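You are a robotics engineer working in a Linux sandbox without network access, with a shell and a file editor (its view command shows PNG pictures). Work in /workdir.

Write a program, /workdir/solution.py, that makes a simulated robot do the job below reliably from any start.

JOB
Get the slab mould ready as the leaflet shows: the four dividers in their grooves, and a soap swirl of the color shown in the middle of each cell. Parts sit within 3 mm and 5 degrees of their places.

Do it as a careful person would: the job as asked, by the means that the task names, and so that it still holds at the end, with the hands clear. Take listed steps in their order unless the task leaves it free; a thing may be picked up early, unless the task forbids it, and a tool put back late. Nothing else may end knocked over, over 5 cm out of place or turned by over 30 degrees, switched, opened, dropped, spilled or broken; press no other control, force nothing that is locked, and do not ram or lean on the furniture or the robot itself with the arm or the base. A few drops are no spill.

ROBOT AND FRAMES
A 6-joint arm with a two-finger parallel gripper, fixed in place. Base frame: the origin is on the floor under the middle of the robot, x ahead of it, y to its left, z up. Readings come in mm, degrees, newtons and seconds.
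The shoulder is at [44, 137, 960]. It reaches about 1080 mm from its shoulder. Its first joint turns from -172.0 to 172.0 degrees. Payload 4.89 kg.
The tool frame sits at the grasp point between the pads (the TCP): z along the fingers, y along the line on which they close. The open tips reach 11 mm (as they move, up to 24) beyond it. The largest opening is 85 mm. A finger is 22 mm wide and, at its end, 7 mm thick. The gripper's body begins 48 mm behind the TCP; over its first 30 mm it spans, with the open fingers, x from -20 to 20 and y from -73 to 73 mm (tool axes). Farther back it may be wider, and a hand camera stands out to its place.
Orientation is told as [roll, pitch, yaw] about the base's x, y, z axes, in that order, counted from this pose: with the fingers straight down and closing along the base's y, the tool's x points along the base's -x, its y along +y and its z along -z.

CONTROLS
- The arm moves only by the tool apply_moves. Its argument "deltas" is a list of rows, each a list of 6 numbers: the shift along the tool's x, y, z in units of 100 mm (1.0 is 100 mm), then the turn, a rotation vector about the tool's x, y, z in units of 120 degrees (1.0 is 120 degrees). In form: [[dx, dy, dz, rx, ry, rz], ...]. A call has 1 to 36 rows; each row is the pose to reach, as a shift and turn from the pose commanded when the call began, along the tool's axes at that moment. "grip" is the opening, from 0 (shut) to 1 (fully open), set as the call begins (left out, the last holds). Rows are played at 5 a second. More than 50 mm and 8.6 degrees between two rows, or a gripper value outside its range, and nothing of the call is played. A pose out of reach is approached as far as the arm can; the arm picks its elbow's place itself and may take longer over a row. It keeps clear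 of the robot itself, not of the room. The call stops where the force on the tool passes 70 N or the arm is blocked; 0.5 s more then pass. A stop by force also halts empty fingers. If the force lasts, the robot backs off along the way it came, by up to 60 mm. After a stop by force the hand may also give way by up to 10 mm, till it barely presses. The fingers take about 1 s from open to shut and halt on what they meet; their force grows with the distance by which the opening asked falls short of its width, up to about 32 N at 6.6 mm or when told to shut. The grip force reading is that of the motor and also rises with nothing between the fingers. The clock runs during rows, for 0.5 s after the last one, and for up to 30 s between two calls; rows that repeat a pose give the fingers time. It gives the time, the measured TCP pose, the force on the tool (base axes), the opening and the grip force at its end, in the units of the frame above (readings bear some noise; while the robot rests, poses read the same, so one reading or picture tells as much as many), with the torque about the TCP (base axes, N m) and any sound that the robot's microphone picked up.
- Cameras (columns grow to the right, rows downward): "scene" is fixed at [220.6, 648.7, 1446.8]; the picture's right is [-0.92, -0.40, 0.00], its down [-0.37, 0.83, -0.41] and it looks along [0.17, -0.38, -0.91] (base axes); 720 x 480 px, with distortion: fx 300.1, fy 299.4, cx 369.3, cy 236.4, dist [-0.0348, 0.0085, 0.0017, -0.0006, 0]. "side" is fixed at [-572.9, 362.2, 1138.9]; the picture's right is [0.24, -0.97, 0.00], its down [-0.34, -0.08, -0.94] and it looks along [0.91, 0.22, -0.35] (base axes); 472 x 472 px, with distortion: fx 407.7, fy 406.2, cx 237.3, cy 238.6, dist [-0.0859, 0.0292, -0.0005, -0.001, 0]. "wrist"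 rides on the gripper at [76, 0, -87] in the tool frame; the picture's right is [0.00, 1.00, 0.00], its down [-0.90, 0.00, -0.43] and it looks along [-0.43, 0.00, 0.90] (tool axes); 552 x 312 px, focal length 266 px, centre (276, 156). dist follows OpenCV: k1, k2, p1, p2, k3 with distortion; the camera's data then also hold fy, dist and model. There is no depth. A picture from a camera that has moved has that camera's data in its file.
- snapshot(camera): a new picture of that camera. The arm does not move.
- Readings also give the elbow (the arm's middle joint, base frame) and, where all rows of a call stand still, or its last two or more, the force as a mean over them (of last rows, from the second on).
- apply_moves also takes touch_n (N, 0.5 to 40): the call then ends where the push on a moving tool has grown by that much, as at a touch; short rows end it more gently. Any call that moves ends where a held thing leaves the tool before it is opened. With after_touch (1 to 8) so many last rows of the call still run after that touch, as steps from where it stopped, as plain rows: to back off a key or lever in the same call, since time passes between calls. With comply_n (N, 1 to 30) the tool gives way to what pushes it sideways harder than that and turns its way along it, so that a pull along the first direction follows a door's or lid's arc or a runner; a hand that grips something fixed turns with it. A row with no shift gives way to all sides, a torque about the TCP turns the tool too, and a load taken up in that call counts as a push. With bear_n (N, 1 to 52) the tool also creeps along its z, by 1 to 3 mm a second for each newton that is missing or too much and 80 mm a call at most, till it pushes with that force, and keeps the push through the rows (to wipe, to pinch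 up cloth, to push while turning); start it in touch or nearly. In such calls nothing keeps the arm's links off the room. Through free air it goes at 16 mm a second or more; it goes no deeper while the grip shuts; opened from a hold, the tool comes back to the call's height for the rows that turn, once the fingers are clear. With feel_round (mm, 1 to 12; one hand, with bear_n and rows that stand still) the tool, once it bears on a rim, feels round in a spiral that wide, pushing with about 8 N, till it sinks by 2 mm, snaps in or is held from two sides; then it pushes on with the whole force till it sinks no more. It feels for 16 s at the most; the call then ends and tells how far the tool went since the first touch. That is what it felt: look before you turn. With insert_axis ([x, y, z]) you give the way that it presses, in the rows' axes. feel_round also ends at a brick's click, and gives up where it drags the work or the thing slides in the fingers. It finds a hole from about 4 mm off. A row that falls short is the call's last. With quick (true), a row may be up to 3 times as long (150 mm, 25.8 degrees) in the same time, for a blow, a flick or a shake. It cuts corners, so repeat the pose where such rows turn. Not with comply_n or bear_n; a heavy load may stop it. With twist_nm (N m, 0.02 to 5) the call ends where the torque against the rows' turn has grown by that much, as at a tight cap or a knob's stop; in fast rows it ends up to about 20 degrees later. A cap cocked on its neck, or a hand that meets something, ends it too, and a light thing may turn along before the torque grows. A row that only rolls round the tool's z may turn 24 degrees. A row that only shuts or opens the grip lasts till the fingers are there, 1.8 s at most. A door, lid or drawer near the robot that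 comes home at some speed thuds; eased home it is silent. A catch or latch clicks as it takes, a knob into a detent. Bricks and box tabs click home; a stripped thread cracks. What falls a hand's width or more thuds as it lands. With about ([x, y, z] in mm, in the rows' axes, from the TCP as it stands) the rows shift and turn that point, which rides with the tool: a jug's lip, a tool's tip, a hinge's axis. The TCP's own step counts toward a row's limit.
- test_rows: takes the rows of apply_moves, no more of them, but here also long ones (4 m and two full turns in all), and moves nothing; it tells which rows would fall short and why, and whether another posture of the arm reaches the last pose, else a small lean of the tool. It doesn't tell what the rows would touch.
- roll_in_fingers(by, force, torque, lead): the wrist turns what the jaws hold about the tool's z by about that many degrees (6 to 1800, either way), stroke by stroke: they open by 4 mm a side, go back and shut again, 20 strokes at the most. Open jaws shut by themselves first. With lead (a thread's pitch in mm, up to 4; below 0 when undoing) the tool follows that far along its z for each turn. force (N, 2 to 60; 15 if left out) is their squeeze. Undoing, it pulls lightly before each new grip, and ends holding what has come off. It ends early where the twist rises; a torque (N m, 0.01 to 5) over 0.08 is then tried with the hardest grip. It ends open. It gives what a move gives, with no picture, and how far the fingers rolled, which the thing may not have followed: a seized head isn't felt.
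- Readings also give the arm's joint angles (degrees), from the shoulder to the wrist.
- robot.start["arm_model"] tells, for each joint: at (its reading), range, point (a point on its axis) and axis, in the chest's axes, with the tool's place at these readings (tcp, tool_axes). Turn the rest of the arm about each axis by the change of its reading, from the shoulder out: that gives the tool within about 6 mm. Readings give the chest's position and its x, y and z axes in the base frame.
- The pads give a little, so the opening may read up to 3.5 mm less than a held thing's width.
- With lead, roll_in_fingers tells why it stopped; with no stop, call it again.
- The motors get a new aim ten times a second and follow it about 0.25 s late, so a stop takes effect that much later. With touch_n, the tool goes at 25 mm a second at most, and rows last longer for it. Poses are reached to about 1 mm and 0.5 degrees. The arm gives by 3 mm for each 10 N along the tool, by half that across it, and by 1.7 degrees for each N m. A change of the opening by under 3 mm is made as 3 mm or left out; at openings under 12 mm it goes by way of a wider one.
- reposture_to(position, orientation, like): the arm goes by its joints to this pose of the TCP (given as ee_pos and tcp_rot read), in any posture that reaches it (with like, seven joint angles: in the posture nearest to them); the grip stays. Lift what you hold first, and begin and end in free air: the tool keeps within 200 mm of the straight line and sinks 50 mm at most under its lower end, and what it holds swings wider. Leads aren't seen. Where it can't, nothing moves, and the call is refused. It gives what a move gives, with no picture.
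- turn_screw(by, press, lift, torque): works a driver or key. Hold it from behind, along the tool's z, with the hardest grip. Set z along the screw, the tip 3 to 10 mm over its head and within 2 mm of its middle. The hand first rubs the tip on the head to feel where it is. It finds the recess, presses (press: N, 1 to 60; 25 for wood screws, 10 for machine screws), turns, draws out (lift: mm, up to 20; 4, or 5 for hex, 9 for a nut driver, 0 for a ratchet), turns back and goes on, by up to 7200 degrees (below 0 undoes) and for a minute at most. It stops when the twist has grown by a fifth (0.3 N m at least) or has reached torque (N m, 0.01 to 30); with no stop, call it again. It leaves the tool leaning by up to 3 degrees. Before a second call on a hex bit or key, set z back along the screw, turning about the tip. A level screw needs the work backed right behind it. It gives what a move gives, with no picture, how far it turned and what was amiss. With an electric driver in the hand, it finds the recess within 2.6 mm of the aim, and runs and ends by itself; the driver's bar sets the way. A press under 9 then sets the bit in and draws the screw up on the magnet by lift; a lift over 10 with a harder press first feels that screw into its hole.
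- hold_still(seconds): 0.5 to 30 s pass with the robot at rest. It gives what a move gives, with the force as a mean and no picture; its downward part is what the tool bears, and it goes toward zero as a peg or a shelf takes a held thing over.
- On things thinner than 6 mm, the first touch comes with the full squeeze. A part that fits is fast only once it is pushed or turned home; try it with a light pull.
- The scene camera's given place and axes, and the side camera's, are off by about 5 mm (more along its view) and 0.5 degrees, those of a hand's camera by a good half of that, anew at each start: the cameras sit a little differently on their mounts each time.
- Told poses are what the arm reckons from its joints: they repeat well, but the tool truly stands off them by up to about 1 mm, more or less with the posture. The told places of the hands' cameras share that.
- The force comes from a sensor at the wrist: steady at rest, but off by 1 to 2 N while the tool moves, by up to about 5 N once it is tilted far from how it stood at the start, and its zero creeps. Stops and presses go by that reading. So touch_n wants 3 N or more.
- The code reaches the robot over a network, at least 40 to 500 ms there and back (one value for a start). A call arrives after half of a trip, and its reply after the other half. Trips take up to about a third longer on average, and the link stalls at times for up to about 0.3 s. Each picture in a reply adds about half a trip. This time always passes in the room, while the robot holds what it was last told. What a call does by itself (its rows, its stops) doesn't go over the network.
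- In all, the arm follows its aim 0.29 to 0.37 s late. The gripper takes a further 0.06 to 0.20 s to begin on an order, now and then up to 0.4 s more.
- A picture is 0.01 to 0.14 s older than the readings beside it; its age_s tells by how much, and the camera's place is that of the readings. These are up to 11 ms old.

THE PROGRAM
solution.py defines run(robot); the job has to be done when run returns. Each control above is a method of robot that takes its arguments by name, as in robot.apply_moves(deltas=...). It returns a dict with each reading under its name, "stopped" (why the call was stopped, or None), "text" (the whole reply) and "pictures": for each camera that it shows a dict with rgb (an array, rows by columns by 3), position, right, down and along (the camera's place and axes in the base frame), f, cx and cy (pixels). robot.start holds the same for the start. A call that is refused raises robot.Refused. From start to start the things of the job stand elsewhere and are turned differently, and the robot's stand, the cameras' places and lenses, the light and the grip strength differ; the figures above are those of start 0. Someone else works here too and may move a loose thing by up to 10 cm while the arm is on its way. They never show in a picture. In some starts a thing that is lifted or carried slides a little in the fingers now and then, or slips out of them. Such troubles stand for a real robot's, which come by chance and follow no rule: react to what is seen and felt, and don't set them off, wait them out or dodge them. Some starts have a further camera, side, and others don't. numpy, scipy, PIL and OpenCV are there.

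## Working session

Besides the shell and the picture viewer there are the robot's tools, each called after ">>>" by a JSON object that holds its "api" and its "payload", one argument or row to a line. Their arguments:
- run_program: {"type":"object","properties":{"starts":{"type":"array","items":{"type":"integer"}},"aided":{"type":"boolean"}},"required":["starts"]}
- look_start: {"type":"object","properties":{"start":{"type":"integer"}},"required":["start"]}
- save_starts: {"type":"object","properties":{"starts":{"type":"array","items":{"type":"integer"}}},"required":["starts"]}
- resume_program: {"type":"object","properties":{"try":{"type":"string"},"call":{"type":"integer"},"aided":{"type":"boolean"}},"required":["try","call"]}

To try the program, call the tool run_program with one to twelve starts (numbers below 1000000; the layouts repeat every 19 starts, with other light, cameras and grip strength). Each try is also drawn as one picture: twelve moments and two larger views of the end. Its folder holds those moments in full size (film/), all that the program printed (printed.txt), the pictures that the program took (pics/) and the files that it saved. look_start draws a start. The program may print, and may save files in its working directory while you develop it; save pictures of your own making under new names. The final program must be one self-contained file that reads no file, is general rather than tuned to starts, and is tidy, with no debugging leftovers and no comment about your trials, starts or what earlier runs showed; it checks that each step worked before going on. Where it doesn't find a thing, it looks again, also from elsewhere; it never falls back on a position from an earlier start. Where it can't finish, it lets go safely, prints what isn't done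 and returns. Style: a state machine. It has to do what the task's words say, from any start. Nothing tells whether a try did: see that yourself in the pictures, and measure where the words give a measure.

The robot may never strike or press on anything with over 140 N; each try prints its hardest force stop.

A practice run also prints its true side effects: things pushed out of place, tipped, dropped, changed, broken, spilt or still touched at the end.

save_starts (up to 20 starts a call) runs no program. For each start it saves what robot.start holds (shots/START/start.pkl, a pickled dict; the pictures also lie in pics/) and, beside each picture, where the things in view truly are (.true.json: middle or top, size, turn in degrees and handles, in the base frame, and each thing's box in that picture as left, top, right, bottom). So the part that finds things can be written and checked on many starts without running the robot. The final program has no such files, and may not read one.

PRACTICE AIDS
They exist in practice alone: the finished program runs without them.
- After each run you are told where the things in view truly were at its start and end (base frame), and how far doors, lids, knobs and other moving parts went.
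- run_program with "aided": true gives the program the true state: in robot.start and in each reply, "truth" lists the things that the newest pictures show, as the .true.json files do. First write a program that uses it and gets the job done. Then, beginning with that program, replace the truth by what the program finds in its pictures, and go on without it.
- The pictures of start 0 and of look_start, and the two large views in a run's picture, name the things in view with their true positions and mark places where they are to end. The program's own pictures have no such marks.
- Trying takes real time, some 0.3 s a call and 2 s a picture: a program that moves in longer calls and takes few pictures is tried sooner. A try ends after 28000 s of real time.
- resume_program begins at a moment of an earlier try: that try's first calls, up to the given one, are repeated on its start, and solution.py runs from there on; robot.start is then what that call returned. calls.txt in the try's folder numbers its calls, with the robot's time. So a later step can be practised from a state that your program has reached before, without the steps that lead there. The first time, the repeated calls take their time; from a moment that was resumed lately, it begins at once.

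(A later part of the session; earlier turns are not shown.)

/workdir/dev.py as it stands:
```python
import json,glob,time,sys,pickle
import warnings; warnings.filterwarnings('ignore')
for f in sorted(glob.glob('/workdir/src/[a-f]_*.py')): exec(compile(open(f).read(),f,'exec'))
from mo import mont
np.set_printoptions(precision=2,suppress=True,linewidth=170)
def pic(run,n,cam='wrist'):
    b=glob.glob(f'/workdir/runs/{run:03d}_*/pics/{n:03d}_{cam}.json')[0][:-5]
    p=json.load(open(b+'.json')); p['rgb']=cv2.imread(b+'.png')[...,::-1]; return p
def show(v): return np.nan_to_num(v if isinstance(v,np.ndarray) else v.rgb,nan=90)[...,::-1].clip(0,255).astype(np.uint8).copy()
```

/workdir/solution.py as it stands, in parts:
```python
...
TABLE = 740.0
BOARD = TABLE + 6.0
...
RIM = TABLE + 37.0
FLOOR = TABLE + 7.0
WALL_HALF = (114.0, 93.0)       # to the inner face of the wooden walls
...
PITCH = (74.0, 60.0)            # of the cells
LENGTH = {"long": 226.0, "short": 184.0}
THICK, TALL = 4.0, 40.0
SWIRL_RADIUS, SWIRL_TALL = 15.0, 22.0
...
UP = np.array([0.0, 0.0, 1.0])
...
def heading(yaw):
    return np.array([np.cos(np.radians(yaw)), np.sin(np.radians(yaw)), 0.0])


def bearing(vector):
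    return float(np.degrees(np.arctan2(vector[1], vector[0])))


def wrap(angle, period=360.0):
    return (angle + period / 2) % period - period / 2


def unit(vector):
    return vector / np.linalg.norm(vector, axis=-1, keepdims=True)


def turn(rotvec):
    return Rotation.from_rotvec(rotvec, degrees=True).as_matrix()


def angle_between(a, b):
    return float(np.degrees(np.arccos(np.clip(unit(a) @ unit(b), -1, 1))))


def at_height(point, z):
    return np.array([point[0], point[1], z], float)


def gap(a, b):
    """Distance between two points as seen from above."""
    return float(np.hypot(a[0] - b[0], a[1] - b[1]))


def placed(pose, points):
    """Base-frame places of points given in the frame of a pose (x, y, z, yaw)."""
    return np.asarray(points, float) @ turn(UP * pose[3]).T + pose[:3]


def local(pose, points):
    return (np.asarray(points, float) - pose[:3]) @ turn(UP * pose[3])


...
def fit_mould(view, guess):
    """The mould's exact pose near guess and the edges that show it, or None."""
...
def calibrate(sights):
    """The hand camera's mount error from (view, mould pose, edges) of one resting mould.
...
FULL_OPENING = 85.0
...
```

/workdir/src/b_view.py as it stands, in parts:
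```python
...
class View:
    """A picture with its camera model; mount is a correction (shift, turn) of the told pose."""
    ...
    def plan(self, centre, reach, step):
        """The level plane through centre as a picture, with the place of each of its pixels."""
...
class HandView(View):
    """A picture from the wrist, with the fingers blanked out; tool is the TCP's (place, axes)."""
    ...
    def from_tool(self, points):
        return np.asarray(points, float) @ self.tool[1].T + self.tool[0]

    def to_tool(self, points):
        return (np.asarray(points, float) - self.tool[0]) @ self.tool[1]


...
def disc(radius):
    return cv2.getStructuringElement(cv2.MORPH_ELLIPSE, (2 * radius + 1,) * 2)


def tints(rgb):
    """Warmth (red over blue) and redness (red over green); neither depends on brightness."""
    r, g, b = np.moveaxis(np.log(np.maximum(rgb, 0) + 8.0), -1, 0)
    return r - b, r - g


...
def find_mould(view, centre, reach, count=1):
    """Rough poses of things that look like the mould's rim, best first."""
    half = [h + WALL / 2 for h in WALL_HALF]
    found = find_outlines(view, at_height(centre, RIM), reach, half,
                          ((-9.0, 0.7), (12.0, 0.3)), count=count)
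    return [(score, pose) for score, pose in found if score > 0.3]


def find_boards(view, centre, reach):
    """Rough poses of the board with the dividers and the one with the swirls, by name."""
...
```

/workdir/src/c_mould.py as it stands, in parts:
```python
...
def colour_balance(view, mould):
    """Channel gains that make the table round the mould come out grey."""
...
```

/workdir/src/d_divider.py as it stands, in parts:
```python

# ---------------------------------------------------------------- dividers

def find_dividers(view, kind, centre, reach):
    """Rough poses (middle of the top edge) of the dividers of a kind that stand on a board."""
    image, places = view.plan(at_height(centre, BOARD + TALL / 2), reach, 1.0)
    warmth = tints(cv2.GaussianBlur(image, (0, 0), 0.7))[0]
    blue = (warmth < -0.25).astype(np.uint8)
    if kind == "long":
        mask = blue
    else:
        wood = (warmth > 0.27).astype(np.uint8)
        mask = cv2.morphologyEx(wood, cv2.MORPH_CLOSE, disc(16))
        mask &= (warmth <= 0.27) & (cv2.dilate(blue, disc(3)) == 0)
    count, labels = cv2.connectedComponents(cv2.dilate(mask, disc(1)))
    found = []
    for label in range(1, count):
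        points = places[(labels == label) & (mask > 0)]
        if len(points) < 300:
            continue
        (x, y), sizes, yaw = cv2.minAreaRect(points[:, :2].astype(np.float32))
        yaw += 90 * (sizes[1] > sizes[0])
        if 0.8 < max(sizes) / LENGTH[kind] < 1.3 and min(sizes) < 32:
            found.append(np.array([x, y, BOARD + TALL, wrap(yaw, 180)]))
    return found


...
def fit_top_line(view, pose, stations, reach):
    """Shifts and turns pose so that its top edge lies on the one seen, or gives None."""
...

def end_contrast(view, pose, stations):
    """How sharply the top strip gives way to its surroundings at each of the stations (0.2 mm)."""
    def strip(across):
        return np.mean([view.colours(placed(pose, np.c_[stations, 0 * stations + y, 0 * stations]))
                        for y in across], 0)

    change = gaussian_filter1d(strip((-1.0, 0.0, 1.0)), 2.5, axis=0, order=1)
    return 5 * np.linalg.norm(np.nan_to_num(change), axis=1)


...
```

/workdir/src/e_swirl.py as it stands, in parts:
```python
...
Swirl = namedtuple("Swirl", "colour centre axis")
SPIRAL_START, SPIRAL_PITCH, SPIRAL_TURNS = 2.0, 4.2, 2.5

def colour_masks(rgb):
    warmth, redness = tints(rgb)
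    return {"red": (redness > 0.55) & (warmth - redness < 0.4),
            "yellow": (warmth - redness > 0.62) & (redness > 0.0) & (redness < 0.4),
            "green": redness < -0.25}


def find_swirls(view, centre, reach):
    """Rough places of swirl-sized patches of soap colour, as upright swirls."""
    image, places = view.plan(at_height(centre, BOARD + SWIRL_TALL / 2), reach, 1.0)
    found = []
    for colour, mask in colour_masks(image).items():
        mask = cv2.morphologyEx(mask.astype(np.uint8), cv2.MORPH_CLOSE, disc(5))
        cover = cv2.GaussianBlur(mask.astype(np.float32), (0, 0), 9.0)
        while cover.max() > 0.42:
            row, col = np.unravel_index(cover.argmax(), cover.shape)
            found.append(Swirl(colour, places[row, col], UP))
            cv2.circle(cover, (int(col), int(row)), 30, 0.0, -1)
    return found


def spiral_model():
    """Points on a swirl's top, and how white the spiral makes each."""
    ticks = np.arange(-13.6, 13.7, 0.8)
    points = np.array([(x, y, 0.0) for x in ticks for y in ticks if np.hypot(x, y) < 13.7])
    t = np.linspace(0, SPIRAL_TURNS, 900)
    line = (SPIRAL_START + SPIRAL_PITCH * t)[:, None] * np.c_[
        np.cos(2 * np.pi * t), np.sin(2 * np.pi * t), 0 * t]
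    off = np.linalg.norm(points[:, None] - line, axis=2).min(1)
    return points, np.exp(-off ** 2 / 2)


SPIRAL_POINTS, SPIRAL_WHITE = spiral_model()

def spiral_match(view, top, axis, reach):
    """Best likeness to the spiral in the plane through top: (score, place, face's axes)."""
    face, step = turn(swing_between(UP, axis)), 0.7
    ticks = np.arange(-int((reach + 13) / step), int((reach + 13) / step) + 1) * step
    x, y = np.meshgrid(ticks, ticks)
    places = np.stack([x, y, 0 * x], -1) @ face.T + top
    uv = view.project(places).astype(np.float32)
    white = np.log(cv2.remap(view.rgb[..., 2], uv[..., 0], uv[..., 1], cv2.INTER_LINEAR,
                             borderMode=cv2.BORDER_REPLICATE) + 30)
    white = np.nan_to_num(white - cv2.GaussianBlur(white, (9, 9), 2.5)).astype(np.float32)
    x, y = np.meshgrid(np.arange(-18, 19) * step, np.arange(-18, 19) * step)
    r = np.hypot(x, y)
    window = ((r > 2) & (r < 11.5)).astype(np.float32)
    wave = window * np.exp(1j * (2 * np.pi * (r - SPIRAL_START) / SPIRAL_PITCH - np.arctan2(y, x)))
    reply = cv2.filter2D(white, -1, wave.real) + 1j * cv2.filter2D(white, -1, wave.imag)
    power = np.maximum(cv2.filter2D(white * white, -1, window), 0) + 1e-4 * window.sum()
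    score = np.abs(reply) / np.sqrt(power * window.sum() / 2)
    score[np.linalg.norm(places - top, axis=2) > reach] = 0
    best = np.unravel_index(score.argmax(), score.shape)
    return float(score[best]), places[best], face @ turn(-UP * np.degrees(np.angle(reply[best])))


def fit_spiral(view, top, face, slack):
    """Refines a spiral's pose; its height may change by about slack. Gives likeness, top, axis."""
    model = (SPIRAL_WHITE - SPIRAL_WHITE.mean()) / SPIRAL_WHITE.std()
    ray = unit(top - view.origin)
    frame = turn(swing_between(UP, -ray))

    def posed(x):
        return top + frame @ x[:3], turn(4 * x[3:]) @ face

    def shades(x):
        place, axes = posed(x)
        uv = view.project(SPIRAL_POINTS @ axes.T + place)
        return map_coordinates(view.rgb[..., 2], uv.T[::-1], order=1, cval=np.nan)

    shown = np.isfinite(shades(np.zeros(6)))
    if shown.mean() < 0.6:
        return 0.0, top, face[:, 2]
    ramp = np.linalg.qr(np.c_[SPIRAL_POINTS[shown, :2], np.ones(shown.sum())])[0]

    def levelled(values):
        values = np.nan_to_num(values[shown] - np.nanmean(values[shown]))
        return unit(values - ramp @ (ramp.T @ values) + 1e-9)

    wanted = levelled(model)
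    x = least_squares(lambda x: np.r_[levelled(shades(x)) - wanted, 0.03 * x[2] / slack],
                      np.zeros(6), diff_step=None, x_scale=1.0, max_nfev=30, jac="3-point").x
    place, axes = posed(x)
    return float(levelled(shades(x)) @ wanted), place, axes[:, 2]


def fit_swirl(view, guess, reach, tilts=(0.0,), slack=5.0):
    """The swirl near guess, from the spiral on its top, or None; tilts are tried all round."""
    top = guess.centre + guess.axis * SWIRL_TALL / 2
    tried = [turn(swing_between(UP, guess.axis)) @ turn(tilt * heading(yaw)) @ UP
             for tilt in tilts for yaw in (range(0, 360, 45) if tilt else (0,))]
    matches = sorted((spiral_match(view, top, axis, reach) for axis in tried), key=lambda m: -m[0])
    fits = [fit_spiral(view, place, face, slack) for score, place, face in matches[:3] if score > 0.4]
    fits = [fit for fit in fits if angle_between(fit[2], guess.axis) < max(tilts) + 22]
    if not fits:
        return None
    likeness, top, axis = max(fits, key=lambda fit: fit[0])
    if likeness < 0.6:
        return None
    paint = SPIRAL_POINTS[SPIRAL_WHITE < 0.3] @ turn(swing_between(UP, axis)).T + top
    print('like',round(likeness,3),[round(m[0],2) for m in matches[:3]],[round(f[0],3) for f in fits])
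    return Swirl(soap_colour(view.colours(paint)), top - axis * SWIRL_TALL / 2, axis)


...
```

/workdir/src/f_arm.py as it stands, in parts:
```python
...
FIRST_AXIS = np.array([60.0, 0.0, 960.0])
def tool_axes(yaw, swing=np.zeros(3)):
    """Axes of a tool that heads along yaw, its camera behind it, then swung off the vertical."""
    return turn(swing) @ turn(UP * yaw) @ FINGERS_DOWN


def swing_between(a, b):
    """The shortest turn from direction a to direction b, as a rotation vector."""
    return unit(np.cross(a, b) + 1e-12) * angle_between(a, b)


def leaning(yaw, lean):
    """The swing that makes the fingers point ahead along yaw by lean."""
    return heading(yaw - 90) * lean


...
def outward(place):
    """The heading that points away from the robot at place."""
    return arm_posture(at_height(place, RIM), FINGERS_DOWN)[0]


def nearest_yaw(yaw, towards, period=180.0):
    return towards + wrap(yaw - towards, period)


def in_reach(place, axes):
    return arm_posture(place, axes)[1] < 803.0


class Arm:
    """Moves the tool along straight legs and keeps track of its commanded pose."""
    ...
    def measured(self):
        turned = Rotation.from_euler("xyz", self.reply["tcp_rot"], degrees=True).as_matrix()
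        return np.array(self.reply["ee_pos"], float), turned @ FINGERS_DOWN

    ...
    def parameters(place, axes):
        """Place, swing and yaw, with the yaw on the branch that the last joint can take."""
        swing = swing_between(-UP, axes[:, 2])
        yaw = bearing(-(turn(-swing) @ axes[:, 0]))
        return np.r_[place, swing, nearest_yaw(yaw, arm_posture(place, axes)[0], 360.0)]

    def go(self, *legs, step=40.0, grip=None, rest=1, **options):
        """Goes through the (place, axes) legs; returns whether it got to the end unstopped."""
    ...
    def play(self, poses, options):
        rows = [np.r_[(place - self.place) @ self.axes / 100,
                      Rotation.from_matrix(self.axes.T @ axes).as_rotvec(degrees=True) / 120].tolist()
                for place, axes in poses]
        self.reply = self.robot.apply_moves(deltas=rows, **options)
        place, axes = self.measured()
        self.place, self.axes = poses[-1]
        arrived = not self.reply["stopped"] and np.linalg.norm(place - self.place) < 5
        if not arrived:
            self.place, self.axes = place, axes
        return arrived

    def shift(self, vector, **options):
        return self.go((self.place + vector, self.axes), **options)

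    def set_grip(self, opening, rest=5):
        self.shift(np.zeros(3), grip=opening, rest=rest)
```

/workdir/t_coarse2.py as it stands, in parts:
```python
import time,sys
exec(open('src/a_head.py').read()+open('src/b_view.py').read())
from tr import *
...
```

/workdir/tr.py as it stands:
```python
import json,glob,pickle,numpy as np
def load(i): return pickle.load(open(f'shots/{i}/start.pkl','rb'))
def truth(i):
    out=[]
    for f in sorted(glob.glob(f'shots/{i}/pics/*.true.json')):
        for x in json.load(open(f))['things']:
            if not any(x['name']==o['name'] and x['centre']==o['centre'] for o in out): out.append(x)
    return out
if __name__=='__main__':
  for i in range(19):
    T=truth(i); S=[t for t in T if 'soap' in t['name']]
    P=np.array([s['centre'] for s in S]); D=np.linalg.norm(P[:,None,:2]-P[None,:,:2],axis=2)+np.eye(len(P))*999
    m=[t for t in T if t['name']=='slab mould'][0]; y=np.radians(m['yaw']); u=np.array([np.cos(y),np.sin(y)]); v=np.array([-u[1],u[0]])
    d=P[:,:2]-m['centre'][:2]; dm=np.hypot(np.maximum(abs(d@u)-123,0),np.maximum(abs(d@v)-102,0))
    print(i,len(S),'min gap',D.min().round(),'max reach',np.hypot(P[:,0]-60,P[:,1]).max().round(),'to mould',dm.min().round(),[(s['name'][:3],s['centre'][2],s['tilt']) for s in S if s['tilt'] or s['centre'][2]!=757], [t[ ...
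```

View /workdir/v/a.png

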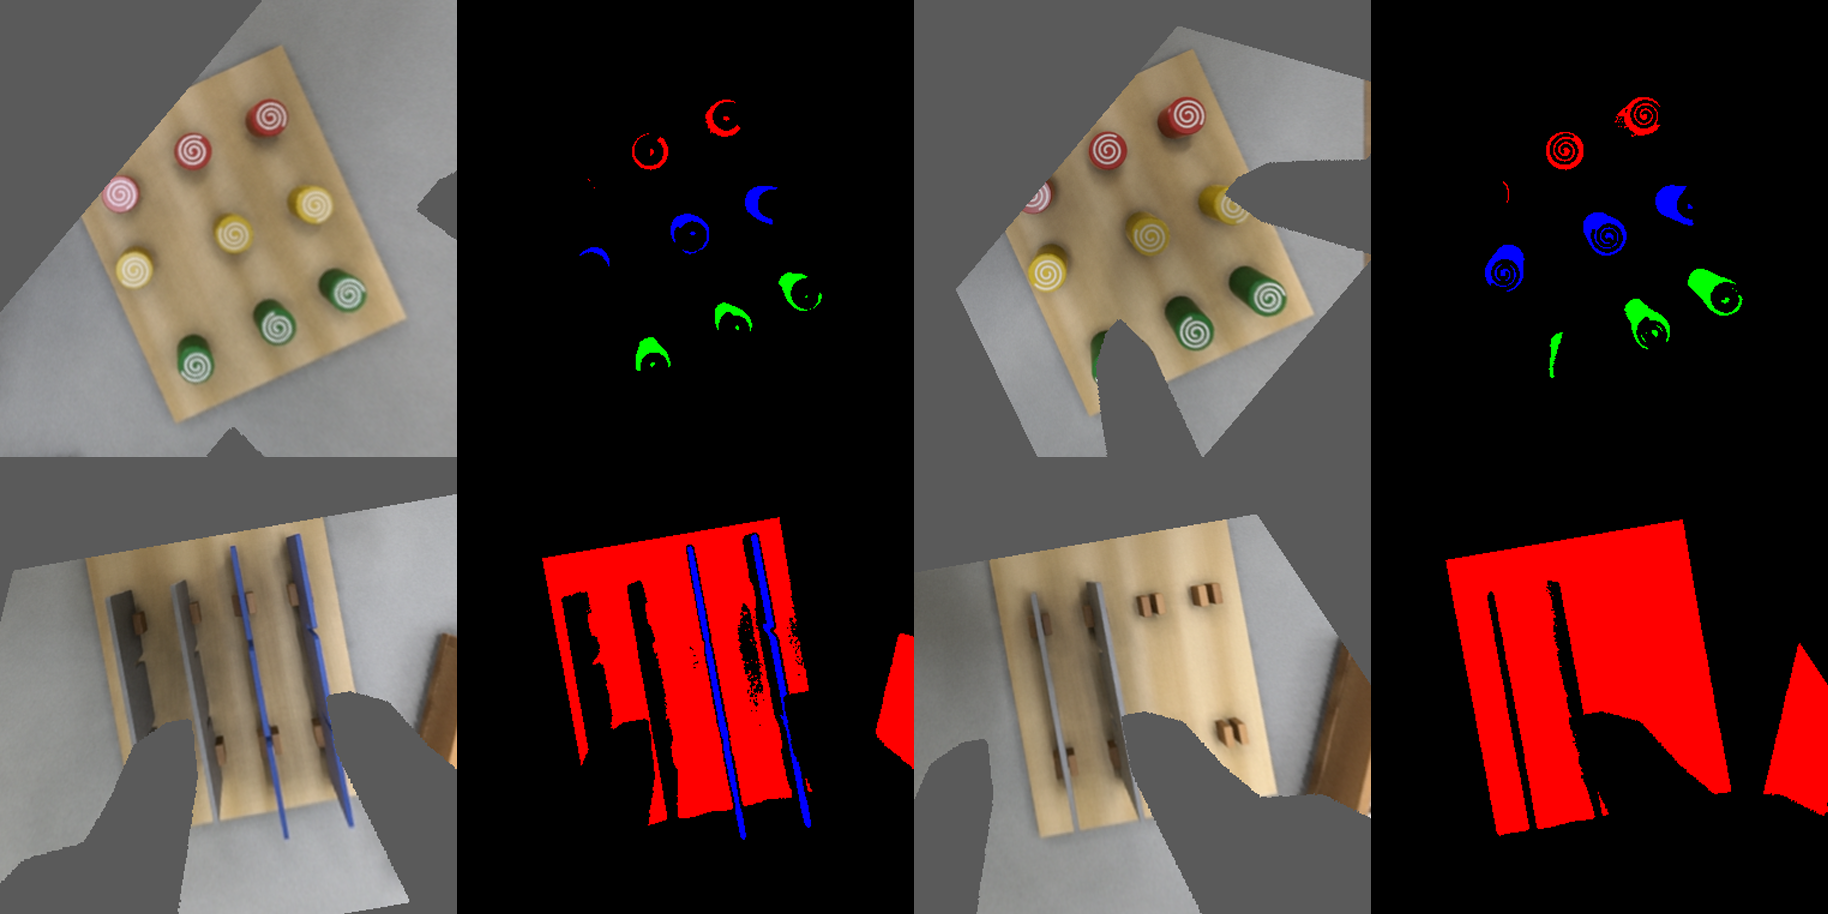

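```bash
cd /workdir; python3 - <<'E'
s=open('src/b_view.py').read()
s=s.replace("np.maximum(rgb, 0) + 8.0","np.maximum(rgb, 0) + 4.0")
open('src/b_view.py','w').write(s)

s=open('src/d_divider.py').read()
s=s.replace("(cv2.dilate(blue, disc(3)) == 0)","(cv2.dilate(blue, disc(20)) == 0)")
a=s.index('def end_contrast')
s=s[:a]+'''def fit_near_end(view, kind, pose, reach):
    """Slides pose along its length until its end by the camera lies on the one seen, or None."""
    shifts = np.arange(-reach - 6.0, reach + 6.0, 0.1)

    def strip(*offsets):
        return np.mean([view.colours(placed(pose, np.c_[
            shifts - LENGTH[kind] / 2, np.full(len(shifts), y), np.zeros(len(shifts))]))
            for y in offsets], 0)

    middle = strip(-1.0, 0.0, 1.0)
    standout = np.minimum(*(np.linalg.norm(middle - strip(y), axis=1) for y in (-3.7, 3.7)))
    standout = np.convolve(np.nan_to_num(standout), np.ones(40) / 40, "same")
    begins = np.maximum(np.roll(standout, -25) - np.roll(standout, 25), 0)
    change = 10 * np.linalg.norm(gaussian_filter1d(middle, 4, axis=0, order=1), axis=1)
    score = np.nan_to_num(change * np.sqrt(begins)) * (np.abs(shifts) < reach)
    best = score.argmax()
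    if score[best] < 25:
        return None
    best += np.nan_to_num(change[best - 6:best + 7]).argmax() - 6
    return np.r_[pose[:3] + shifts[best] * heading(pose[3]), pose[3]]


def fit_divider(view, kind, guess):
    """The exact pose of a standing divider, seen from above one of its ends, or None."""
    half = LENGTH[kind] / 2
    pose = fit_top_line(view, guess, np.arange(20 - half, half - 30, 3.0), 7)
    return None if pose is None else fit_near_end(view, kind, pose, 30.0)


def fit_held_divider(view, kind):
    """The pose of the divider between the fingers, or None if its end is out of sight."""
    half = LENGTH[kind] / 2
    middle = view.from_tool([GRIP_FROM_END - half, 0.0, GRIP_OVER_TOP])
    guess = np.r_[middle, bearing(-view.tool[1][:, 0])]
    pose = fit_top_line(view, guess, np.arange(8.0, 62.0, 1.5) - half, 5)
    return None if pose is None else fit_near_end(view, kind, pose, 25.0)


def is_seated(view, kind, pose):
    """Whether a divider stands at pose in the mould, judged by its outline against the floor."""
    stations = np.array([cell * PITCH[kind == "short"] + t for cell in (-1, 0, 1)
                         for t in range(-16, 17, 4)], float)
    far = -np.sign(local(pose, view.origin)[1])
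    top, beyond = (view.colours(placed(pose, np.c_[stations, 0 * stations + far * y, 0 * stations]))
                   for y in (0.3, 4.5))
    if kind == "long":
        return np.mean((tints(top)[0] < -0.3) & ~(tints(beyond)[0] < -0.3)) > 0.7
    print('seated',np.round(top.sum(1)/beyond.sum(1),2))
    return np.mean(top.sum(1) < 0.86 * beyond.sum(1)) > 0.6

'''
s=s.replace('''# ---------------------------------------------------------------- dividers
''','''# ---------------------------------------------------------------- dividers

# A divider is held so that the camera looks down on one of its ends.
GRIP_FROM_END, GRIP_OVER_TOP = 79.0, 5.0

''')
open('src/d_divider.py','w').write(s)

s=open('src/e_swirl.py').read()
s=s.replace("= 2.0, 4.2, 2.5","= 1.95, 4.08, 2.5")
a=s.index('def find_swirls'); b=s.index('def spiral_model')
s=s[:a]+s[b:]
s=s.replace('''def spiral_match(view, top, axis, reach):
    """Best likeness to the spiral in the plane through top: (score, place, face's axes)."""''','''def spiral_scores(view, top, axis, reach):
    """Maps of the plane through top: likeness to the spiral, its spin, and each pixel's place."""''')
s=s.replace('''                             borderMode=cv2.BORDER_REPLICATE) + 30)''','''                             borderMode=cv2.BORDER_CONSTANT, borderValue=np.nan) + 30)''')
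s=s.replace("+ 1e-4 * window.sum()","+ 2e-4 * window.sum()")
s=s.replace('''    best = np.unravel_index(score.argmax(), score.shape)
    return float(score[best]), places[best], face @ turn(-UP * np.degrees(np.angle(reply[best])))
''','''    return score, -np.degrees(np.angle(reply)), places


def spiral_match(view, top, axis, reach):
    """The best likeness to the spiral in the plane through top: (score, place, face's axes)."""
    score, spin, places = spiral_scores(view, top, axis, reach)
    best = np.unravel_index(score.argmax(), score.shape)
    return float(score[best]), places[best], turn(swing_between(UP, axis)) @ turn(UP * spin[best])


def summits(score, least, radius):
    """The (row, column) of a map's peaks over least, no two within radius."""
    score, found = score.astype(np.float32), []
    while score.max() > least:
        found.append(np.unravel_index(score.argmax(), score.shape))
        cv2.circle(score, (int(found[-1][1]), int(found[-1][0])), radius, 0.0, -1)
    return found


def find_swirls(view, centre, reach):
    """Rough places of swirls: spirals, and swirl-sized patches of soap colour without one."""
    score, _, places = spiral_scores(view, at_height(centre, BOARD + SWIRL_TALL), UP, reach)
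    found = [Swirl(paint_colour(view, places[spot], UP), places[spot] - UP * SWIRL_TALL / 2, UP)
             for spot in summits(score, 0.6, 40)]
    image, places = view.plan(at_height(centre, BOARD + SWIRL_TALL / 2), reach, 1.0)
    for colour, mask in colour_masks(image).items():
        mask = cv2.morphologyEx(mask.astype(np.uint8), cv2.MORPH_CLOSE, disc(11))
        cover = cv2.GaussianBlur(mask.astype(np.float32), (0, 0), 9.0)
        found += [Swirl(colour, places[spot], UP) for spot in summits(cover, 0.35, 30)
                  if all(gap(places[spot], other.centre) > 28 for other in found)]
    return found
''')
a=s.index('    paint = SPIRAL_POINTS[')
s=s[:a]+'''    return Swirl(paint_colour(view, top, axis), top - axis * SWIRL_TALL / 2, axis)


def paint_colour(view, top, axis):
    face = SPIRAL_POINTS @ turn(swing_between(UP, axis)).T + top
    colours = np.nan_to_num(view.colours(face))
    r, g, b = colours[np.argsort(np.ptp(colours, axis=1))[-250:]].mean(0)
    hue = np.degrees(np.arctan2(np.sqrt(3) * (g - b), 2 * r - g - b))
    return "red" if hue < 25 else "yellow" if hue < 80 else "green"

'''
s=s.replace("diff_step=None, x_scale=1.0, ","")
open('src/e_swirl.py','w').write(s)

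s=open('src/f_arm.py').read()
a=s.index('        place, axes = self.measured()\n        self.place, self.axes = poses[-1]'); b=s.index('    def shift')
s=s[:a]+'''        place, axes = self.measured()
        start, (self.place, self.axes) = self.place, poses[-1]
        way = self.place - start
        arrived = not self.reply["stopped"] and np.linalg.norm(place - self.place) < 5
        if not arrived:
            self.place = start + unit(way + 1e-9) * ((place - start) @ unit(way + 1e-9))
        slip = Rotation.from_matrix(axes @ self.axes.T).as_rotvec(degrees=True)
        if np.linalg.norm(place - self.place) > 3 or np.linalg.norm(slip) > 1.5:
            self.place, self.axes = place, axes
        elif arrived and np.linalg.norm(way) > 30:
            self.place = self.place + 0.3 * (place - self.place)
            self.axes = turn(0.3 * slip) @ self.axes
        return arrived

'''+s[b:]
open('src/f_arm.py','w').write(s)
E
cat > src/g_job.py <<'E'

# ---------------------------------------------------------------- the job

Slot = namedtuple("Slot", "kind place yaw")
SLOTS = [Slot("long", (0.0, side * PITCH[1] / 2, FLOOR + TALL - RIM), 0.0) for side in (1, -1)] + \
        [Slot("short", (side * PITCH[0] / 2, 0.0, FLOOR + TALL - RIM), 90.0) for side in (1, -1)]
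CELLS = {((col - 1) * PITCH[0], (1 - row) * PITCH[1], FLOOR + SWIRL_TALL / 2 - RIM): colour
         for row, colours in enumerate(PLAN) for col, colour in enumerate(colours)}
CARRY = RIM + 85.0              # the TCP's lowest height on the way between places
WORKSPACE = np.array([400.0, 400.0, TABLE])
SWIRL_DEPTH = 18.0              # of a held swirl's middle, along the fingers


class Stuck(Exception):
    """The job cannot be carried on."""


class Job:
    """A state machine: each state is a method that returns the next one."""

    def __init__(self, robot):
        self.robot, self.arm = robot, Arm(robot)
        self.mount, self.balance, self.margin = np.zeros(6), np.ones(3, np.float32), 16
        self.mould, self.boards, self.swirls, self.vacated = None, {}, [], []
        self.open_slots, self.open_cells = list(SLOTS), list(CELLS)
        self.slot = self.swirl = self.cell = self.held = None
        self.tries = Counter()

    def run(self):
        state = self.survey
        while state:
            try:
                print('STATE',state.__name__,self.arm.reply['time'])
                state = state()
            except (Stuck, self.robot.Refused) as reason:
                state = self.give_up(reason)

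    def count(self, task, limit):
        self.tries[task] += 1
        if self.tries[task] > limit:
            raise Stuck(f"{task} failed {limit} times")
        return self.tries[task]

    # ---- looking and moving

    def look(self):
        reply = self.robot.snapshot(camera="wrist")
        self.truth = reply.get('truth',[]); print('  look',self.arm.place.round(1),round(self.arm.opening,1))
        return HandView(reply["pictures"]["wrist"], self.mount, self.balance, self.arm.opening, self.margin)

    def fixed_views(self):
        return [View(self.robot.snapshot(camera=name)["pictures"][name])
                for name in self.robot.start["pictures"] if name != "wrist"]

    def travel(self, place, axes, **options):
        """Goes up, across and down, clear of all that is on the table."""
        arm, legs = self.arm, []
        if arm.place[2] < CARRY - 1:
            legs.append((at_height(arm.place, CARRY), arm.axes))
        if place[2] < CARRY - 1:
            legs.append((at_height(place, CARRY), axes))
        if not arm.go(*legs, (place, axes), **options):
            print('  travel stopped',arm.reply['text'])
            return False
        return True

    def look_from(self, camera, yaw, grip=None):
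        """A picture with the camera at this place, tilted and drawn in as far as reach demands."""
        for lean in range(0, 60, 3):
            axes = tool_axes(yaw, leaning(outward(camera), lean))
            place = camera - axes @ HandView.CAMERA_PLACE - heading(outward(camera)) * 3 * lean
            if in_reach(place, axes):
                break
        self.travel(place, axes, grip=grip)
        return self.look()

    def slot_pose(self, slot):
        yaw = nearest_yaw(self.mould[3] + slot.yaw, outward(self.mould))
        return np.r_[placed(self.mould, slot.place), yaw]

    def track_mould(self, view):
        """Updates the mould's pose from a picture; tells whether the picture showed it."""
        fit = fit_mould(view, self.mould)
        if fit is None:
            for _, guess in find_mould(view, self.mould, 160.0):
                fit = fit_mould(view, np.r_[guess[:3], nearest_yaw(guess[3], self.mould[3])])
        if fit is not None:
            if gap(fit[0],self.mould)>1: print('  MOULD MOVED',self.mould,fit[0])
            self.mould = fit[0]
        return fit is not None

    def search_mould(self, guesses):
        """Looks from high up at each guess until the hand's camera has the mould."""
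        for guess in guesses:
            yaw = outward(guess)
            view = self.look_from(at_height(guess, RIM + 370.0) - 200.0 * heading(yaw), yaw)
            for _, rough in find_mould(view, guess, 250.0, count=2):
                like = yaw - 90 if self.mould is None else self.mould[3]
                fit = fit_mould(view, np.r_[rough[:3], nearest_yaw(rough[3], like)])
                if fit is not None:
                    self.mould = fit[0]
                    return view
        raise Stuck("the mould was not found")

    def sweep(self):
        """Places all round the robot's reach, for a search."""
        return [at_height(FIRST_AXIS + 650.0 * heading(yaw), TABLE) for yaw in (60, 30, 90, 0, 120, -30)]

    def refind_mould(self):
        self.count("finding the mould", 8)
        self.search_mould([self.mould] + self.sweep())

    def find_board(self, name):
        """Looks for a board anew: with the fixed cameras, then with the hand's."""
        self.count(f"finding the {name}", 6)
        def views():
            yield from self.fixed_views()
            for guess in self.sweep():
                yaw = outward(guess)
                yield self.look_from(at_height(guess, RIM + 370.0) - 200.0 * heading(yaw), yaw)
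        for view in views():
            boards = find_boards(view, WORKSPACE, 600.0)
            if name in boards:
                self.boards[name] = boards[name]
                return
        raise Stuck(f"the board with the {name} was not found")

    # ---- states: getting ready

    def survey(self):
        guesses = []
        for name, picture in self.robot.start["pictures"].items():
            if name != "wrist":
                view = View(picture)
                guesses += find_mould(view, WORKSPACE, 600.0, count=2)
                self.boards = find_boards(view, WORKSPACE, 600.0) | self.boards
        guesses = [pose for _, pose in sorted(guesses, key=lambda guess: -guess[0])]
        view = self.search_mould(guesses[:3] + self.sweep())
        self.balance = colour_balance(view, self.mould)
        return self.calibrate_camera

    def calibrate_camera(self):
        self.count("calibrating the hand's camera", 4)
        ahead, sights = nearest_yaw(self.mould[3], outward(self.mould), 90.0), []
        for spin, height, back, aside in ((0, 290, 110, 80), (0, 180, 125, 0), (0, 290, 110, -80),
                                          (-80, 190, 130, 0), (80, 190, 130, 0)):
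            yaw = ahead + spin
            view = self.look_from(self.mould[:3] + height * UP - back * heading(yaw)
                                  + aside * heading(yaw + 90), yaw)
            fit = fit_mould(view, self.mould)
            if fit is None:
                self.refind_mould()
                return self.calibrate_camera
            sights.append((view, *fit))
        mount, self.mould, worst = calibrate(sights)
        print('  calibrated',mount.round(2),self.mould.round(2),round(worst,2),self.balance)
        if worst > 0.6:
            return self.calibrate_camera
        self.mount, self.margin = mount, 4
        return self.inspect

    def inspect(self):
        """Looks into the mould, notes what is in place and picks the next step."""
        yaw = nearest_yaw(self.mould[3] + 90, outward(self.mould))
        before = self.mould
        view = self.look_from(self.mould[:3] + 215.0 * UP - 90.0 * heading(yaw), yaw, FULL_OPENING)
        if not self.track_mould(view):
            self.refind_mould()
        if gap(before, self.mould) > 8 or abs(before[3] - self.mould[3]) > 8:
            return self.inspect
        self.open_slots = [s for s in SLOTS if not is_seated(view, s.kind, self.slot_pose(s))]
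        if self.open_slots:
            self.slot = self.open_slots[0]
            return self.fetch_divider
        self.open_cells = []
        for cell, colour in CELLS.items():
            middle = placed(self.mould, cell)
            swirl = fit_swirl(view, Swirl(colour, middle, UP), 22.0, slack=0.3)
            if swirl is None:
                self.open_cells.append(cell)
                continue
            print('  cell',cell[:2],swirl.colour,(swirl.centre-middle).round(1),round(angle_between(swirl.axis,UP),1))
            if swirl.colour != colour or gap(swirl.centre, middle) > 1.8:
                self.swirl = swirl
                self.open_cells.append(cell)
                raise Stuck('misplaced')
        return self.choose_swirl if self.open_cells else self.finish

    # ---- states: dividers

    def spot_divider(self, kind):
        """The rough pose of a divider of this kind on its board, or None."""
        if "dividers" not in self.boards:
            self.find_board("dividers")
        board = self.boards["dividers"]
        yaw = nearest_yaw(board[3] + 90, outward(board))
        for aside in (0.0, 70.0, -70.0):
            view = self.look_from(board[:3] + 300.0 * UP - 130.0 * heading(yaw)
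                                  + aside * heading(yaw + 90), yaw, FULL_OPENING)
            found = find_dividers(view, kind, board, 260.0)
            found = [pose for pose in found if not self.in_mould(pose)]
            if found:
                return min(found, key=lambda pose: gap(pose, board))
        return None

    def in_mould(self, point, margin=0.0):
        return (np.abs(local(self.mould, point[:3])[:2]) < np.add(WALL_HALF, margin)).all()

    @staticmethod
    def divider_grip(kind, pose):
        """Where the TCP is when it holds a divider at pose."""
        return pose[:3] + (GRIP_FROM_END - LENGTH[kind] / 2) * heading(pose[3]) + GRIP_OVER_TOP * UP

    def fetch_divider(self):
        kind, arm = self.slot.kind, self.arm
        self.count(f"fetching a {kind} divider", 12)
        pose = self.spot_divider(kind)
        if pose is None:
            self.find_board("dividers")
            return self.fetch_divider
        for _ in range(4):
            pose[3] = nearest_yaw(pose[3], outward(pose))
            above = self.divider_grip(kind, pose) + 90.0 * UP
            self.travel(above, tool_axes(pose[3]), grip=50.0)
            view = self.look()
            exact = fit_divider(view, kind, pose)
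            print('  divider',pose.round(1),exact if exact is None else exact.round(2))
            if exact is None:
                near = [p for p in find_dividers(view, kind, pose, 160.0) if gap(p, pose) < 30]
                if not near:
                    return self.fetch_divider
                pose = near[0]
                continue
            shift, pose = local(pose, exact[:3]), exact
            if abs(shift[1]) < 2.5 and abs(shift[0]) < 12:
                break
        else:
            return self.fetch_divider
        grip, axes = self.divider_grip(kind, pose), tool_axes(pose[3])
        arm.go((grip + 50.0 * UP, axes), (grip + 28.0 * UP, axes), step=15.0, grip=22.0, rest=3)
        if arm.go((grip, axes), step=3.0, touch_n=5.0):
            arm.set_grip(0.0)
            if self.holds(THICK):
                view = self.look()
                held = fit_held_divider(view, kind)
                print('  held',arm.opening,held if held is None else (view.to_tool(held[:3]).round(2),round(held[3]-bearing(-view.tool[1][:,0]),2)))
                if held is not None and abs(view.to_tool(held[:3])[0] + LENGTH[kind] / 2 - GRIP_FROM_END) < 1.5:
                    arm.shift(25.0 * UP, step=8.0, touch_n=12.0)
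                    return self.seat_divider
            arm.set_grip(22.0)
        arm.shift(60.0 * UP)
        return self.fetch_divider

    def holds(self, width):
        return width - 2.5 < self.arm.opening < width + 2.5 and self.arm.reply["grasp_force"] > 3

    def seat_divider(self):
        kind, arm = self.slot.kind, self.arm
        self.count(f"seating a {kind} divider", 12)
        half = LENGTH[kind] / 2
        goal = self.slot_pose(self.slot)
        self.travel(at_height(self.divider_grip(kind, goal), RIM + 105.0), tool_axes(goal[3]))
        hover = RIM + TALL + GRIP_OVER_TOP + 8.0
        for look in range(8):
            view = self.look()
            if not self.holds(THICK):
                print('  LOST divider',arm.reply['text'],self.truth)
                raise Stuck('lost')
            if not self.track_mould(view):
                self.refind_mould()
                return self.seat_divider
            held = fit_held_divider(view, kind)
            print('  held',arm.opening,held if held is None else (view.to_tool(held[:3]).round(2),round(held[3]-bearing(-view.tool[1][:,0]),2)),[(t['centre'],t['tilt']) for t in self.truth if t['name'].endswith('divider') and t['centre'][2]>775])
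            if held is None:
                raise Stuck('no end')
            goal = self.slot_pose(self.slot)
            spin = wrap(goal[3] - held[3], 180)
            foot = held[:3] + TALL * view.tool[1][:, 2]
            error = local(goal, foot)
            print('  error',error[:2].round(2),round(spin,2))
            if look and abs(error[0]) < 0.4 and abs(error[1]) + half * abs(np.radians(spin)) < 0.3 + 0.05 * look:
                break
            lever = view.tool[0] - foot
            shift = goal[:3] + turn(spin * UP) @ lever - view.tool[0]
            if gap(shift, (0, 0)) > 15:
                return self.seat_divider
            arm.go((at_height(arm.place + shift, hover), turn(spin * UP) @ arm.axes), step=15.0, rest=2)
        f0,t0=arm.force,np.array(arm.reply['torque'])
        free = arm.shift(-11.0 * UP, step=1.0, touch_n=3.0, rest=3)
        print('  enter',free,(arm.force-f0).round(1),((np.array(arm.reply['torque'])-t0)@arm.axes).round(2))
        if not free:
            arm.shift(15*UP)
            return self.seat_divider
        arm.shift(-27.0 * UP, step=1.5, touch_n=6.0)
        print('  seat depth',round(arm.place[2]-(FLOOR+TALL+GRIP_OVER_TOP),1),arm.force)
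        arm.set_grip(16.0)
        arm.shift(40.0 * UP, step=15.0)
        return self.inspect

    # ---- states: swirls

    def spot_swirls(self):
        if "swirls" not in self.boards:
            self.find_board("swirls")
        board = self.boards["swirls"]
        yaw = outward(board)
        view = self.look_from(board[:3] + 270.0 * UP - 170.0 * heading(yaw), yaw, FULL_OPENING)
        self.swirls = [s for s in find_swirls(view, board, 260.0) if not self.in_mould(s.centre, 10.0)]
        print('  swirls',[(s.colour,s.centre[:2].round()) for s in self.swirls])

    def choose_swirl(self):
        wanted = {CELLS[cell] for cell in self.open_cells}
        if not any(s.colour in wanted for s in self.swirls):
            self.count("finding the swirls", 8)
            self.spot_swirls()
            return self.choose_swirl
        self.swirl = min((s for s in self.swirls if s.colour in wanted),
                         key=lambda s: gap(s.centre, FIRST_AXIS))
        self.swirls = [s for s in self.swirls if s is not self.swirl]
        return self.fetch_swirl

    def plan_swirl_grip(self, swirl, others):
        """The tool pose that takes a swirl by its side, as nearly along its axis as reach allows."""
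        out, best = outward(swirl.centre), None
        axis = UP if angle_between(swirl.axis, UP) < 5 else swirl.axis
        for lean in range(0, 60, 2):
            along = turn(leaning(out, lean)) @ -axis
            for spin in range(-90, 91, 10):
                axes = tool_axes(out + spin, swing_between(-UP, along))
                place = swirl.centre - (SWIRL_DEPTH + 0.08 * lean) * along
                if abs(axes[:, 1] @ axis) > 0.05 or not in_reach(place + 30 * UP, axes):
                    continue
                fingers = [swirl.centre + y * axes[:, 1] + x * axes[:, 0] for y in (-30, 30) for x in (-9, 0, 9)]
                room = min([gap(f, other.centre) - SWIRL_RADIUS for f in fingers for other in others] + [20.0])
                cost = lean + 0.03 * abs(spin) + 2.0 * (20.0 - room) + 60 * abs(axes[2, 1])
                if best is None or cost < best[0]:
                    best = cost, place, axes
        return best and best[1:]

    def fetch_swirl(self):
        arm, rough = self.arm, self.swirl
        self.count("fetching a swirl", 40)
        yaw = outward(rough.centre)
        view = self.look_from(at_height(rough.centre, BOARD + 185.0) - 105.0 * heading(yaw), yaw, 60.0)
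        swirl = fit_swirl(view, rough, 25.0, tilts=(0.0, 22.0))
        print('  swirl',swirl and (swirl.colour,swirl.centre.round(1),round(angle_between(swirl.axis,UP),1)),[(t['name'],t['centre'],t['tilt']) for t in self.truth if gap(t['centre'],rough.centre)<30])
        cells = [cell for cell in self.open_cells if swirl and CELLS[cell] == swirl.colour]
        if not cells:
            self.swirls = []
            return self.choose_swirl
        self.cell = cells[0]
        others = [s for s in find_swirls(view, swirl.centre, 90.0) + self.swirls if gap(s.centre, swirl.centre) > 28]
        place, axes = self.plan_swirl_grip(swirl, others)
        print('  grip',place.round(1),Arm.parameters(place,axes)[3:].round(1))
        arm.go((place + 55.0 * UP, axes), (place + 25.0 * UP, axes), step=25.0, grip=44.0, rest=2)
        if arm.go((place, axes), step=3.0, touch_n=5.0):
            arm.set_grip(0.0)
            if self.holds(2 * SWIRL_RADIUS):
                self.held = Swirl(swirl.colour, (swirl.centre - place) @ axes, swirl.axis @ axes)
                if angle_between(swirl.axis, UP) < 5:
                    self.vacated.append(swirl.centre)
                arm.shift(30.0 * UP, step=10.0)
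                return self.set_swirl if angle_between(self.held.axis, -UP) < 10 else self.restand_swirl
            print('  grasp failed',arm.opening)
            arm.set_grip(44.0)
        arm.shift(40.0 * UP)
        self.swirls = []
        return self.choose_swirl

    def upright_grip(self, centre, yaw):
        """The tool pose that has the held swirl stand upright at centre."""
        axes = tool_axes(yaw)
        axes = turn(swing_between(axes @ self.held.axis, UP)) @ axes
        return centre - axes @ self.held.centre, axes

    def measure_held_swirl(self, view):
        guess = Swirl(None, view.from_tool(self.held.centre), view.tool[1] @ self.held.axis)
        swirl = fit_swirl(view, guess, 10.0, tilts=(0.0, 12.0))
        if swirl is not None:
            new = Swirl(swirl.colour, view.to_tool(swirl.centre), swirl.axis @ view.tool[1])
            print('  in hand',self.held.centre.round(1),new.centre.round(1),round(angle_between(new.axis,self.held.axis),1),self.arm.opening)
            self.held = new
        else: print('  in hand: not seen')

    def lower_swirl(self, place, axes):
        arm = self.arm
        arm.go((place + 45.0 * UP, axes), step=20.0, rest=0)
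        arm.go((place + 4.0 * UP, axes), step=4.0, touch_n=6.0)
        arm.shift(-8.0 * UP, step=1.0, touch_n=3.0)
        print('  lowered',(arm.place-place).round(1),arm.opening)
        arm.set_grip(37.0)
        arm.shift(45.0 * UP, step=15.0)

    def restand_swirl(self):
        spot = min(self.vacated, key=lambda p: gap(p, FIRST_AXIS))
        place, axes = self.upright_grip(spot, outward(spot))
        self.travel(at_height(place, CARRY), axes)
        self.lower_swirl(place, axes)
        self.swirl = Swirl(self.held.colour, spot, UP)
        return self.fetch_swirl

    def set_swirl(self):
        arm = self.arm
        self.count("setting a swirl", 40)
        yaw = nearest_yaw(self.mould[3] + 90, outward(self.mould))
        place, axes = self.upright_grip(placed(self.mould, self.cell), yaw)
        self.travel(at_height(place, CARRY + 15.0), axes)
        view = self.look()
        if not self.holds(2 * SWIRL_RADIUS):
            print('  LOST swirl',arm.reply['text'])
            self.fixed_views()
            self.swirls=[]
            arm.set_grip(60)
            return self.inspect
        before = self.mould
        if not self.track_mould(view):
            self.refind_mould()
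        if gap(before, self.mould) > 8:
            return self.set_swirl
        self.measure_held_swirl(view)
        yaw = nearest_yaw(self.mould[3] + 90, yaw)
        self.lower_swirl(*self.upright_grip(placed(self.mould, self.cell), yaw))
        return self.inspect

    # ---- states: the end

    def finish(self):
        print("The mould is ready: four dividers and nine swirls are in place.")

    def give_up(self, reason):
        print(f"Not finished: {reason}.")
        self.fixed_views()


def run(robot):
    Job(robot).run()
E
cat > build.sh <<'E'
#!/bin/bash
cd /workdir; cat src/[a-z]_*.py > solution.py; python3 -c "import ast;ast.parse(open('solution.py').read())"; wc -l solution.py
E
chmod +x build.sh; ./build.sh; python3 - <<'E'
from dev import *
from tr import truth
M=np.array([-3.885,0.277,-0.846,0.199,0.086,-0.141]); B=np.array([.96,.97,1.08],np.float32)
for r,n,o in((3,33,85),(4,33,60),(4,74,60)):
    v=HandView(pic(r,n),M,B,o,3)
    for k in('long','short'):
        t=time.time(); F=find_dividers(v,k,np.array([-28,551,0]),220)
        for f in F:
            f[3]=nearest_yaw(f[3],80); print(n,k,f,fit_divider(v,k,f),round(time.time()-t,2))
T=[t for t in truth(0) if 'soap' in t['name']]
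for n in(44,):
    v=HandView(pic(3,n),M,B,85,3)
    for s in find_swirls(v,np.array([590,620,0]),200):
        tt=min(T,key=lambda t:gap(t['centre'],s.centre)); t=time.time()
        f=fit_swirl(v,s,15,(0,22))
        print(n,tt['name'],s.colour,s.centre-tt['centre'],f and (f.colour,f.centre-tt['centre'],round(angle_between(f.axis,UP),1)),round(time.time()-t,2))
m=np.array([264.73,641.5,777,13.28])
for n in(19,92,112):
    v=HandView(pic(4,n),M,B,18,3)
    print([is_seated(v,k,np.r_[placed(m,p),m[3]+y]) for k,p,y in(('long',(0,30,14),0),('long',(0,-30,14),0),('short',(37,0,14),90),('short',(-37,0,14),90))])
E
```

```text
1138 solution.py
33 long [ 50.51 552.16 786.    79.27] None 0.03
33 long [ -0.42 561.27 786.    79.4 ] None 0.04
33 short [-52.83 561.71 786.    80.33] [-52.8  555.32 786.    79.51] 0.03
33 short [-102.29  571.06  786.     79.76] [-101.74  565.98  786.     79.58] 0.04
33 long [ -2.1  557.42 786.    79.29] [ -3.55 546.3  786.    79.54] 0.02
74 short [-101.01  571.68  786.     79.85] [-102.64  561.81  786.     79.54] 0.03
44 red soap swirl red [ 0.1 -0.4  0. ] ('red', array([ 0.06, -0.24, -1.76]), 2.1) 0.14
44 yellow soap swirl yellow [ 0.3 -0.5  0. ] ('yellow', array([ 0.05,  1.65, -4.86]), 2.9) 0.15
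44 red soap swirl red [-0.1  0.3  0. ] ('red', array([ 1.43, -0.3 , -0.84]), 9.3) 0.17
44 red soap swirl red [0.5 0.  0. ] ('red', array([ 0.86, -0.3 , -1.53]), 1.0) 0.18
44 yellow soap swirl yellow [-0.2 -0.2  0. ] ('yellow', array([ 0.22, -0.11, -2.03]), 2.5) 0.14
44 green soap swirl green [ 0.  -0.2  0. ] ('green', array([ 0.16,  1.7 , -2.55]), 0.6) 0.18
44 green soap swirl green [0.8 0.7 0. ] ('green', array([ 1.49,  1.51, -1.97]), 0.8) 0.19
44 green soap swirl green [0.5 0.1 0. ] ('green', array([ 2.2 ,  1.26, -3.29]), 0.9) 0.17
44 yellow soap swirl yellow [ 0.2 -0.3  0. ] ('yellow', array([ 2.91,  0.48, -4.9 ]), 3.0) 0.16
seated [1.   1.01 1.   1.   0.99 1.   0.99 0.98 0.98 0.98 0.97 0.99 0.99 0.97 0.97  nan  nan  nan  nan  nan  nan  nan  nan  nan  nan  nan  nan]
seated [1.02 0.99 0.99 0.99 1.03 1.04 1.05 1.05 1.03 0.99 0.99 1.02 1.    nan  nan  nan  nan  nan  nan  nan  nan  nan  nan  nan  nan  nan  nan]
[np.False_, np.False_, np.False_, np.False_]
seated [2.72 1.4  1.3  1.19 1.07 0.98 0.96 1.03 1.09 1.8  1.27 1.11 1.05 1.12 1.27 1.42 2.52 2.44 1.18 1.23 1.22 1.33 1.48 1.81 1.77 1.74 1.29]
seated [1.   0.95 0.97 0.98 0.96 1.   1.02 1.02 1.03 1.01 0.98 0.99 0.98 1.   1.03 1.02 0.96 1.02 1.   0.99 0.99 1.01 1.04 0.96 0.99 1.   1.01]
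[np.True_, np.True_, np.False_, np.False_]
seated [1.05 0.93 0.98 0.97 0.99 1.01 1.   0.97 1.09 1.08 1.06 0.96 0.97 0.99 1.02 1.19 2.86 2.82 0.93 0.9  0.88 0.89 1.13 1.6  1.47 1.44 1.46]
seated [2.01 1.48 1.34 1.29 1.19 1.14 1.09 1.14 1.26 1.87 1.5  1.48 1.37 1.39 1.43 1.49 3.21 2.74 1.27 1.26 1.25 1.26 1.39 1.48 1.49 1.41 1.29]
[np.True_, np.True_, np.False_, np.False_]
```

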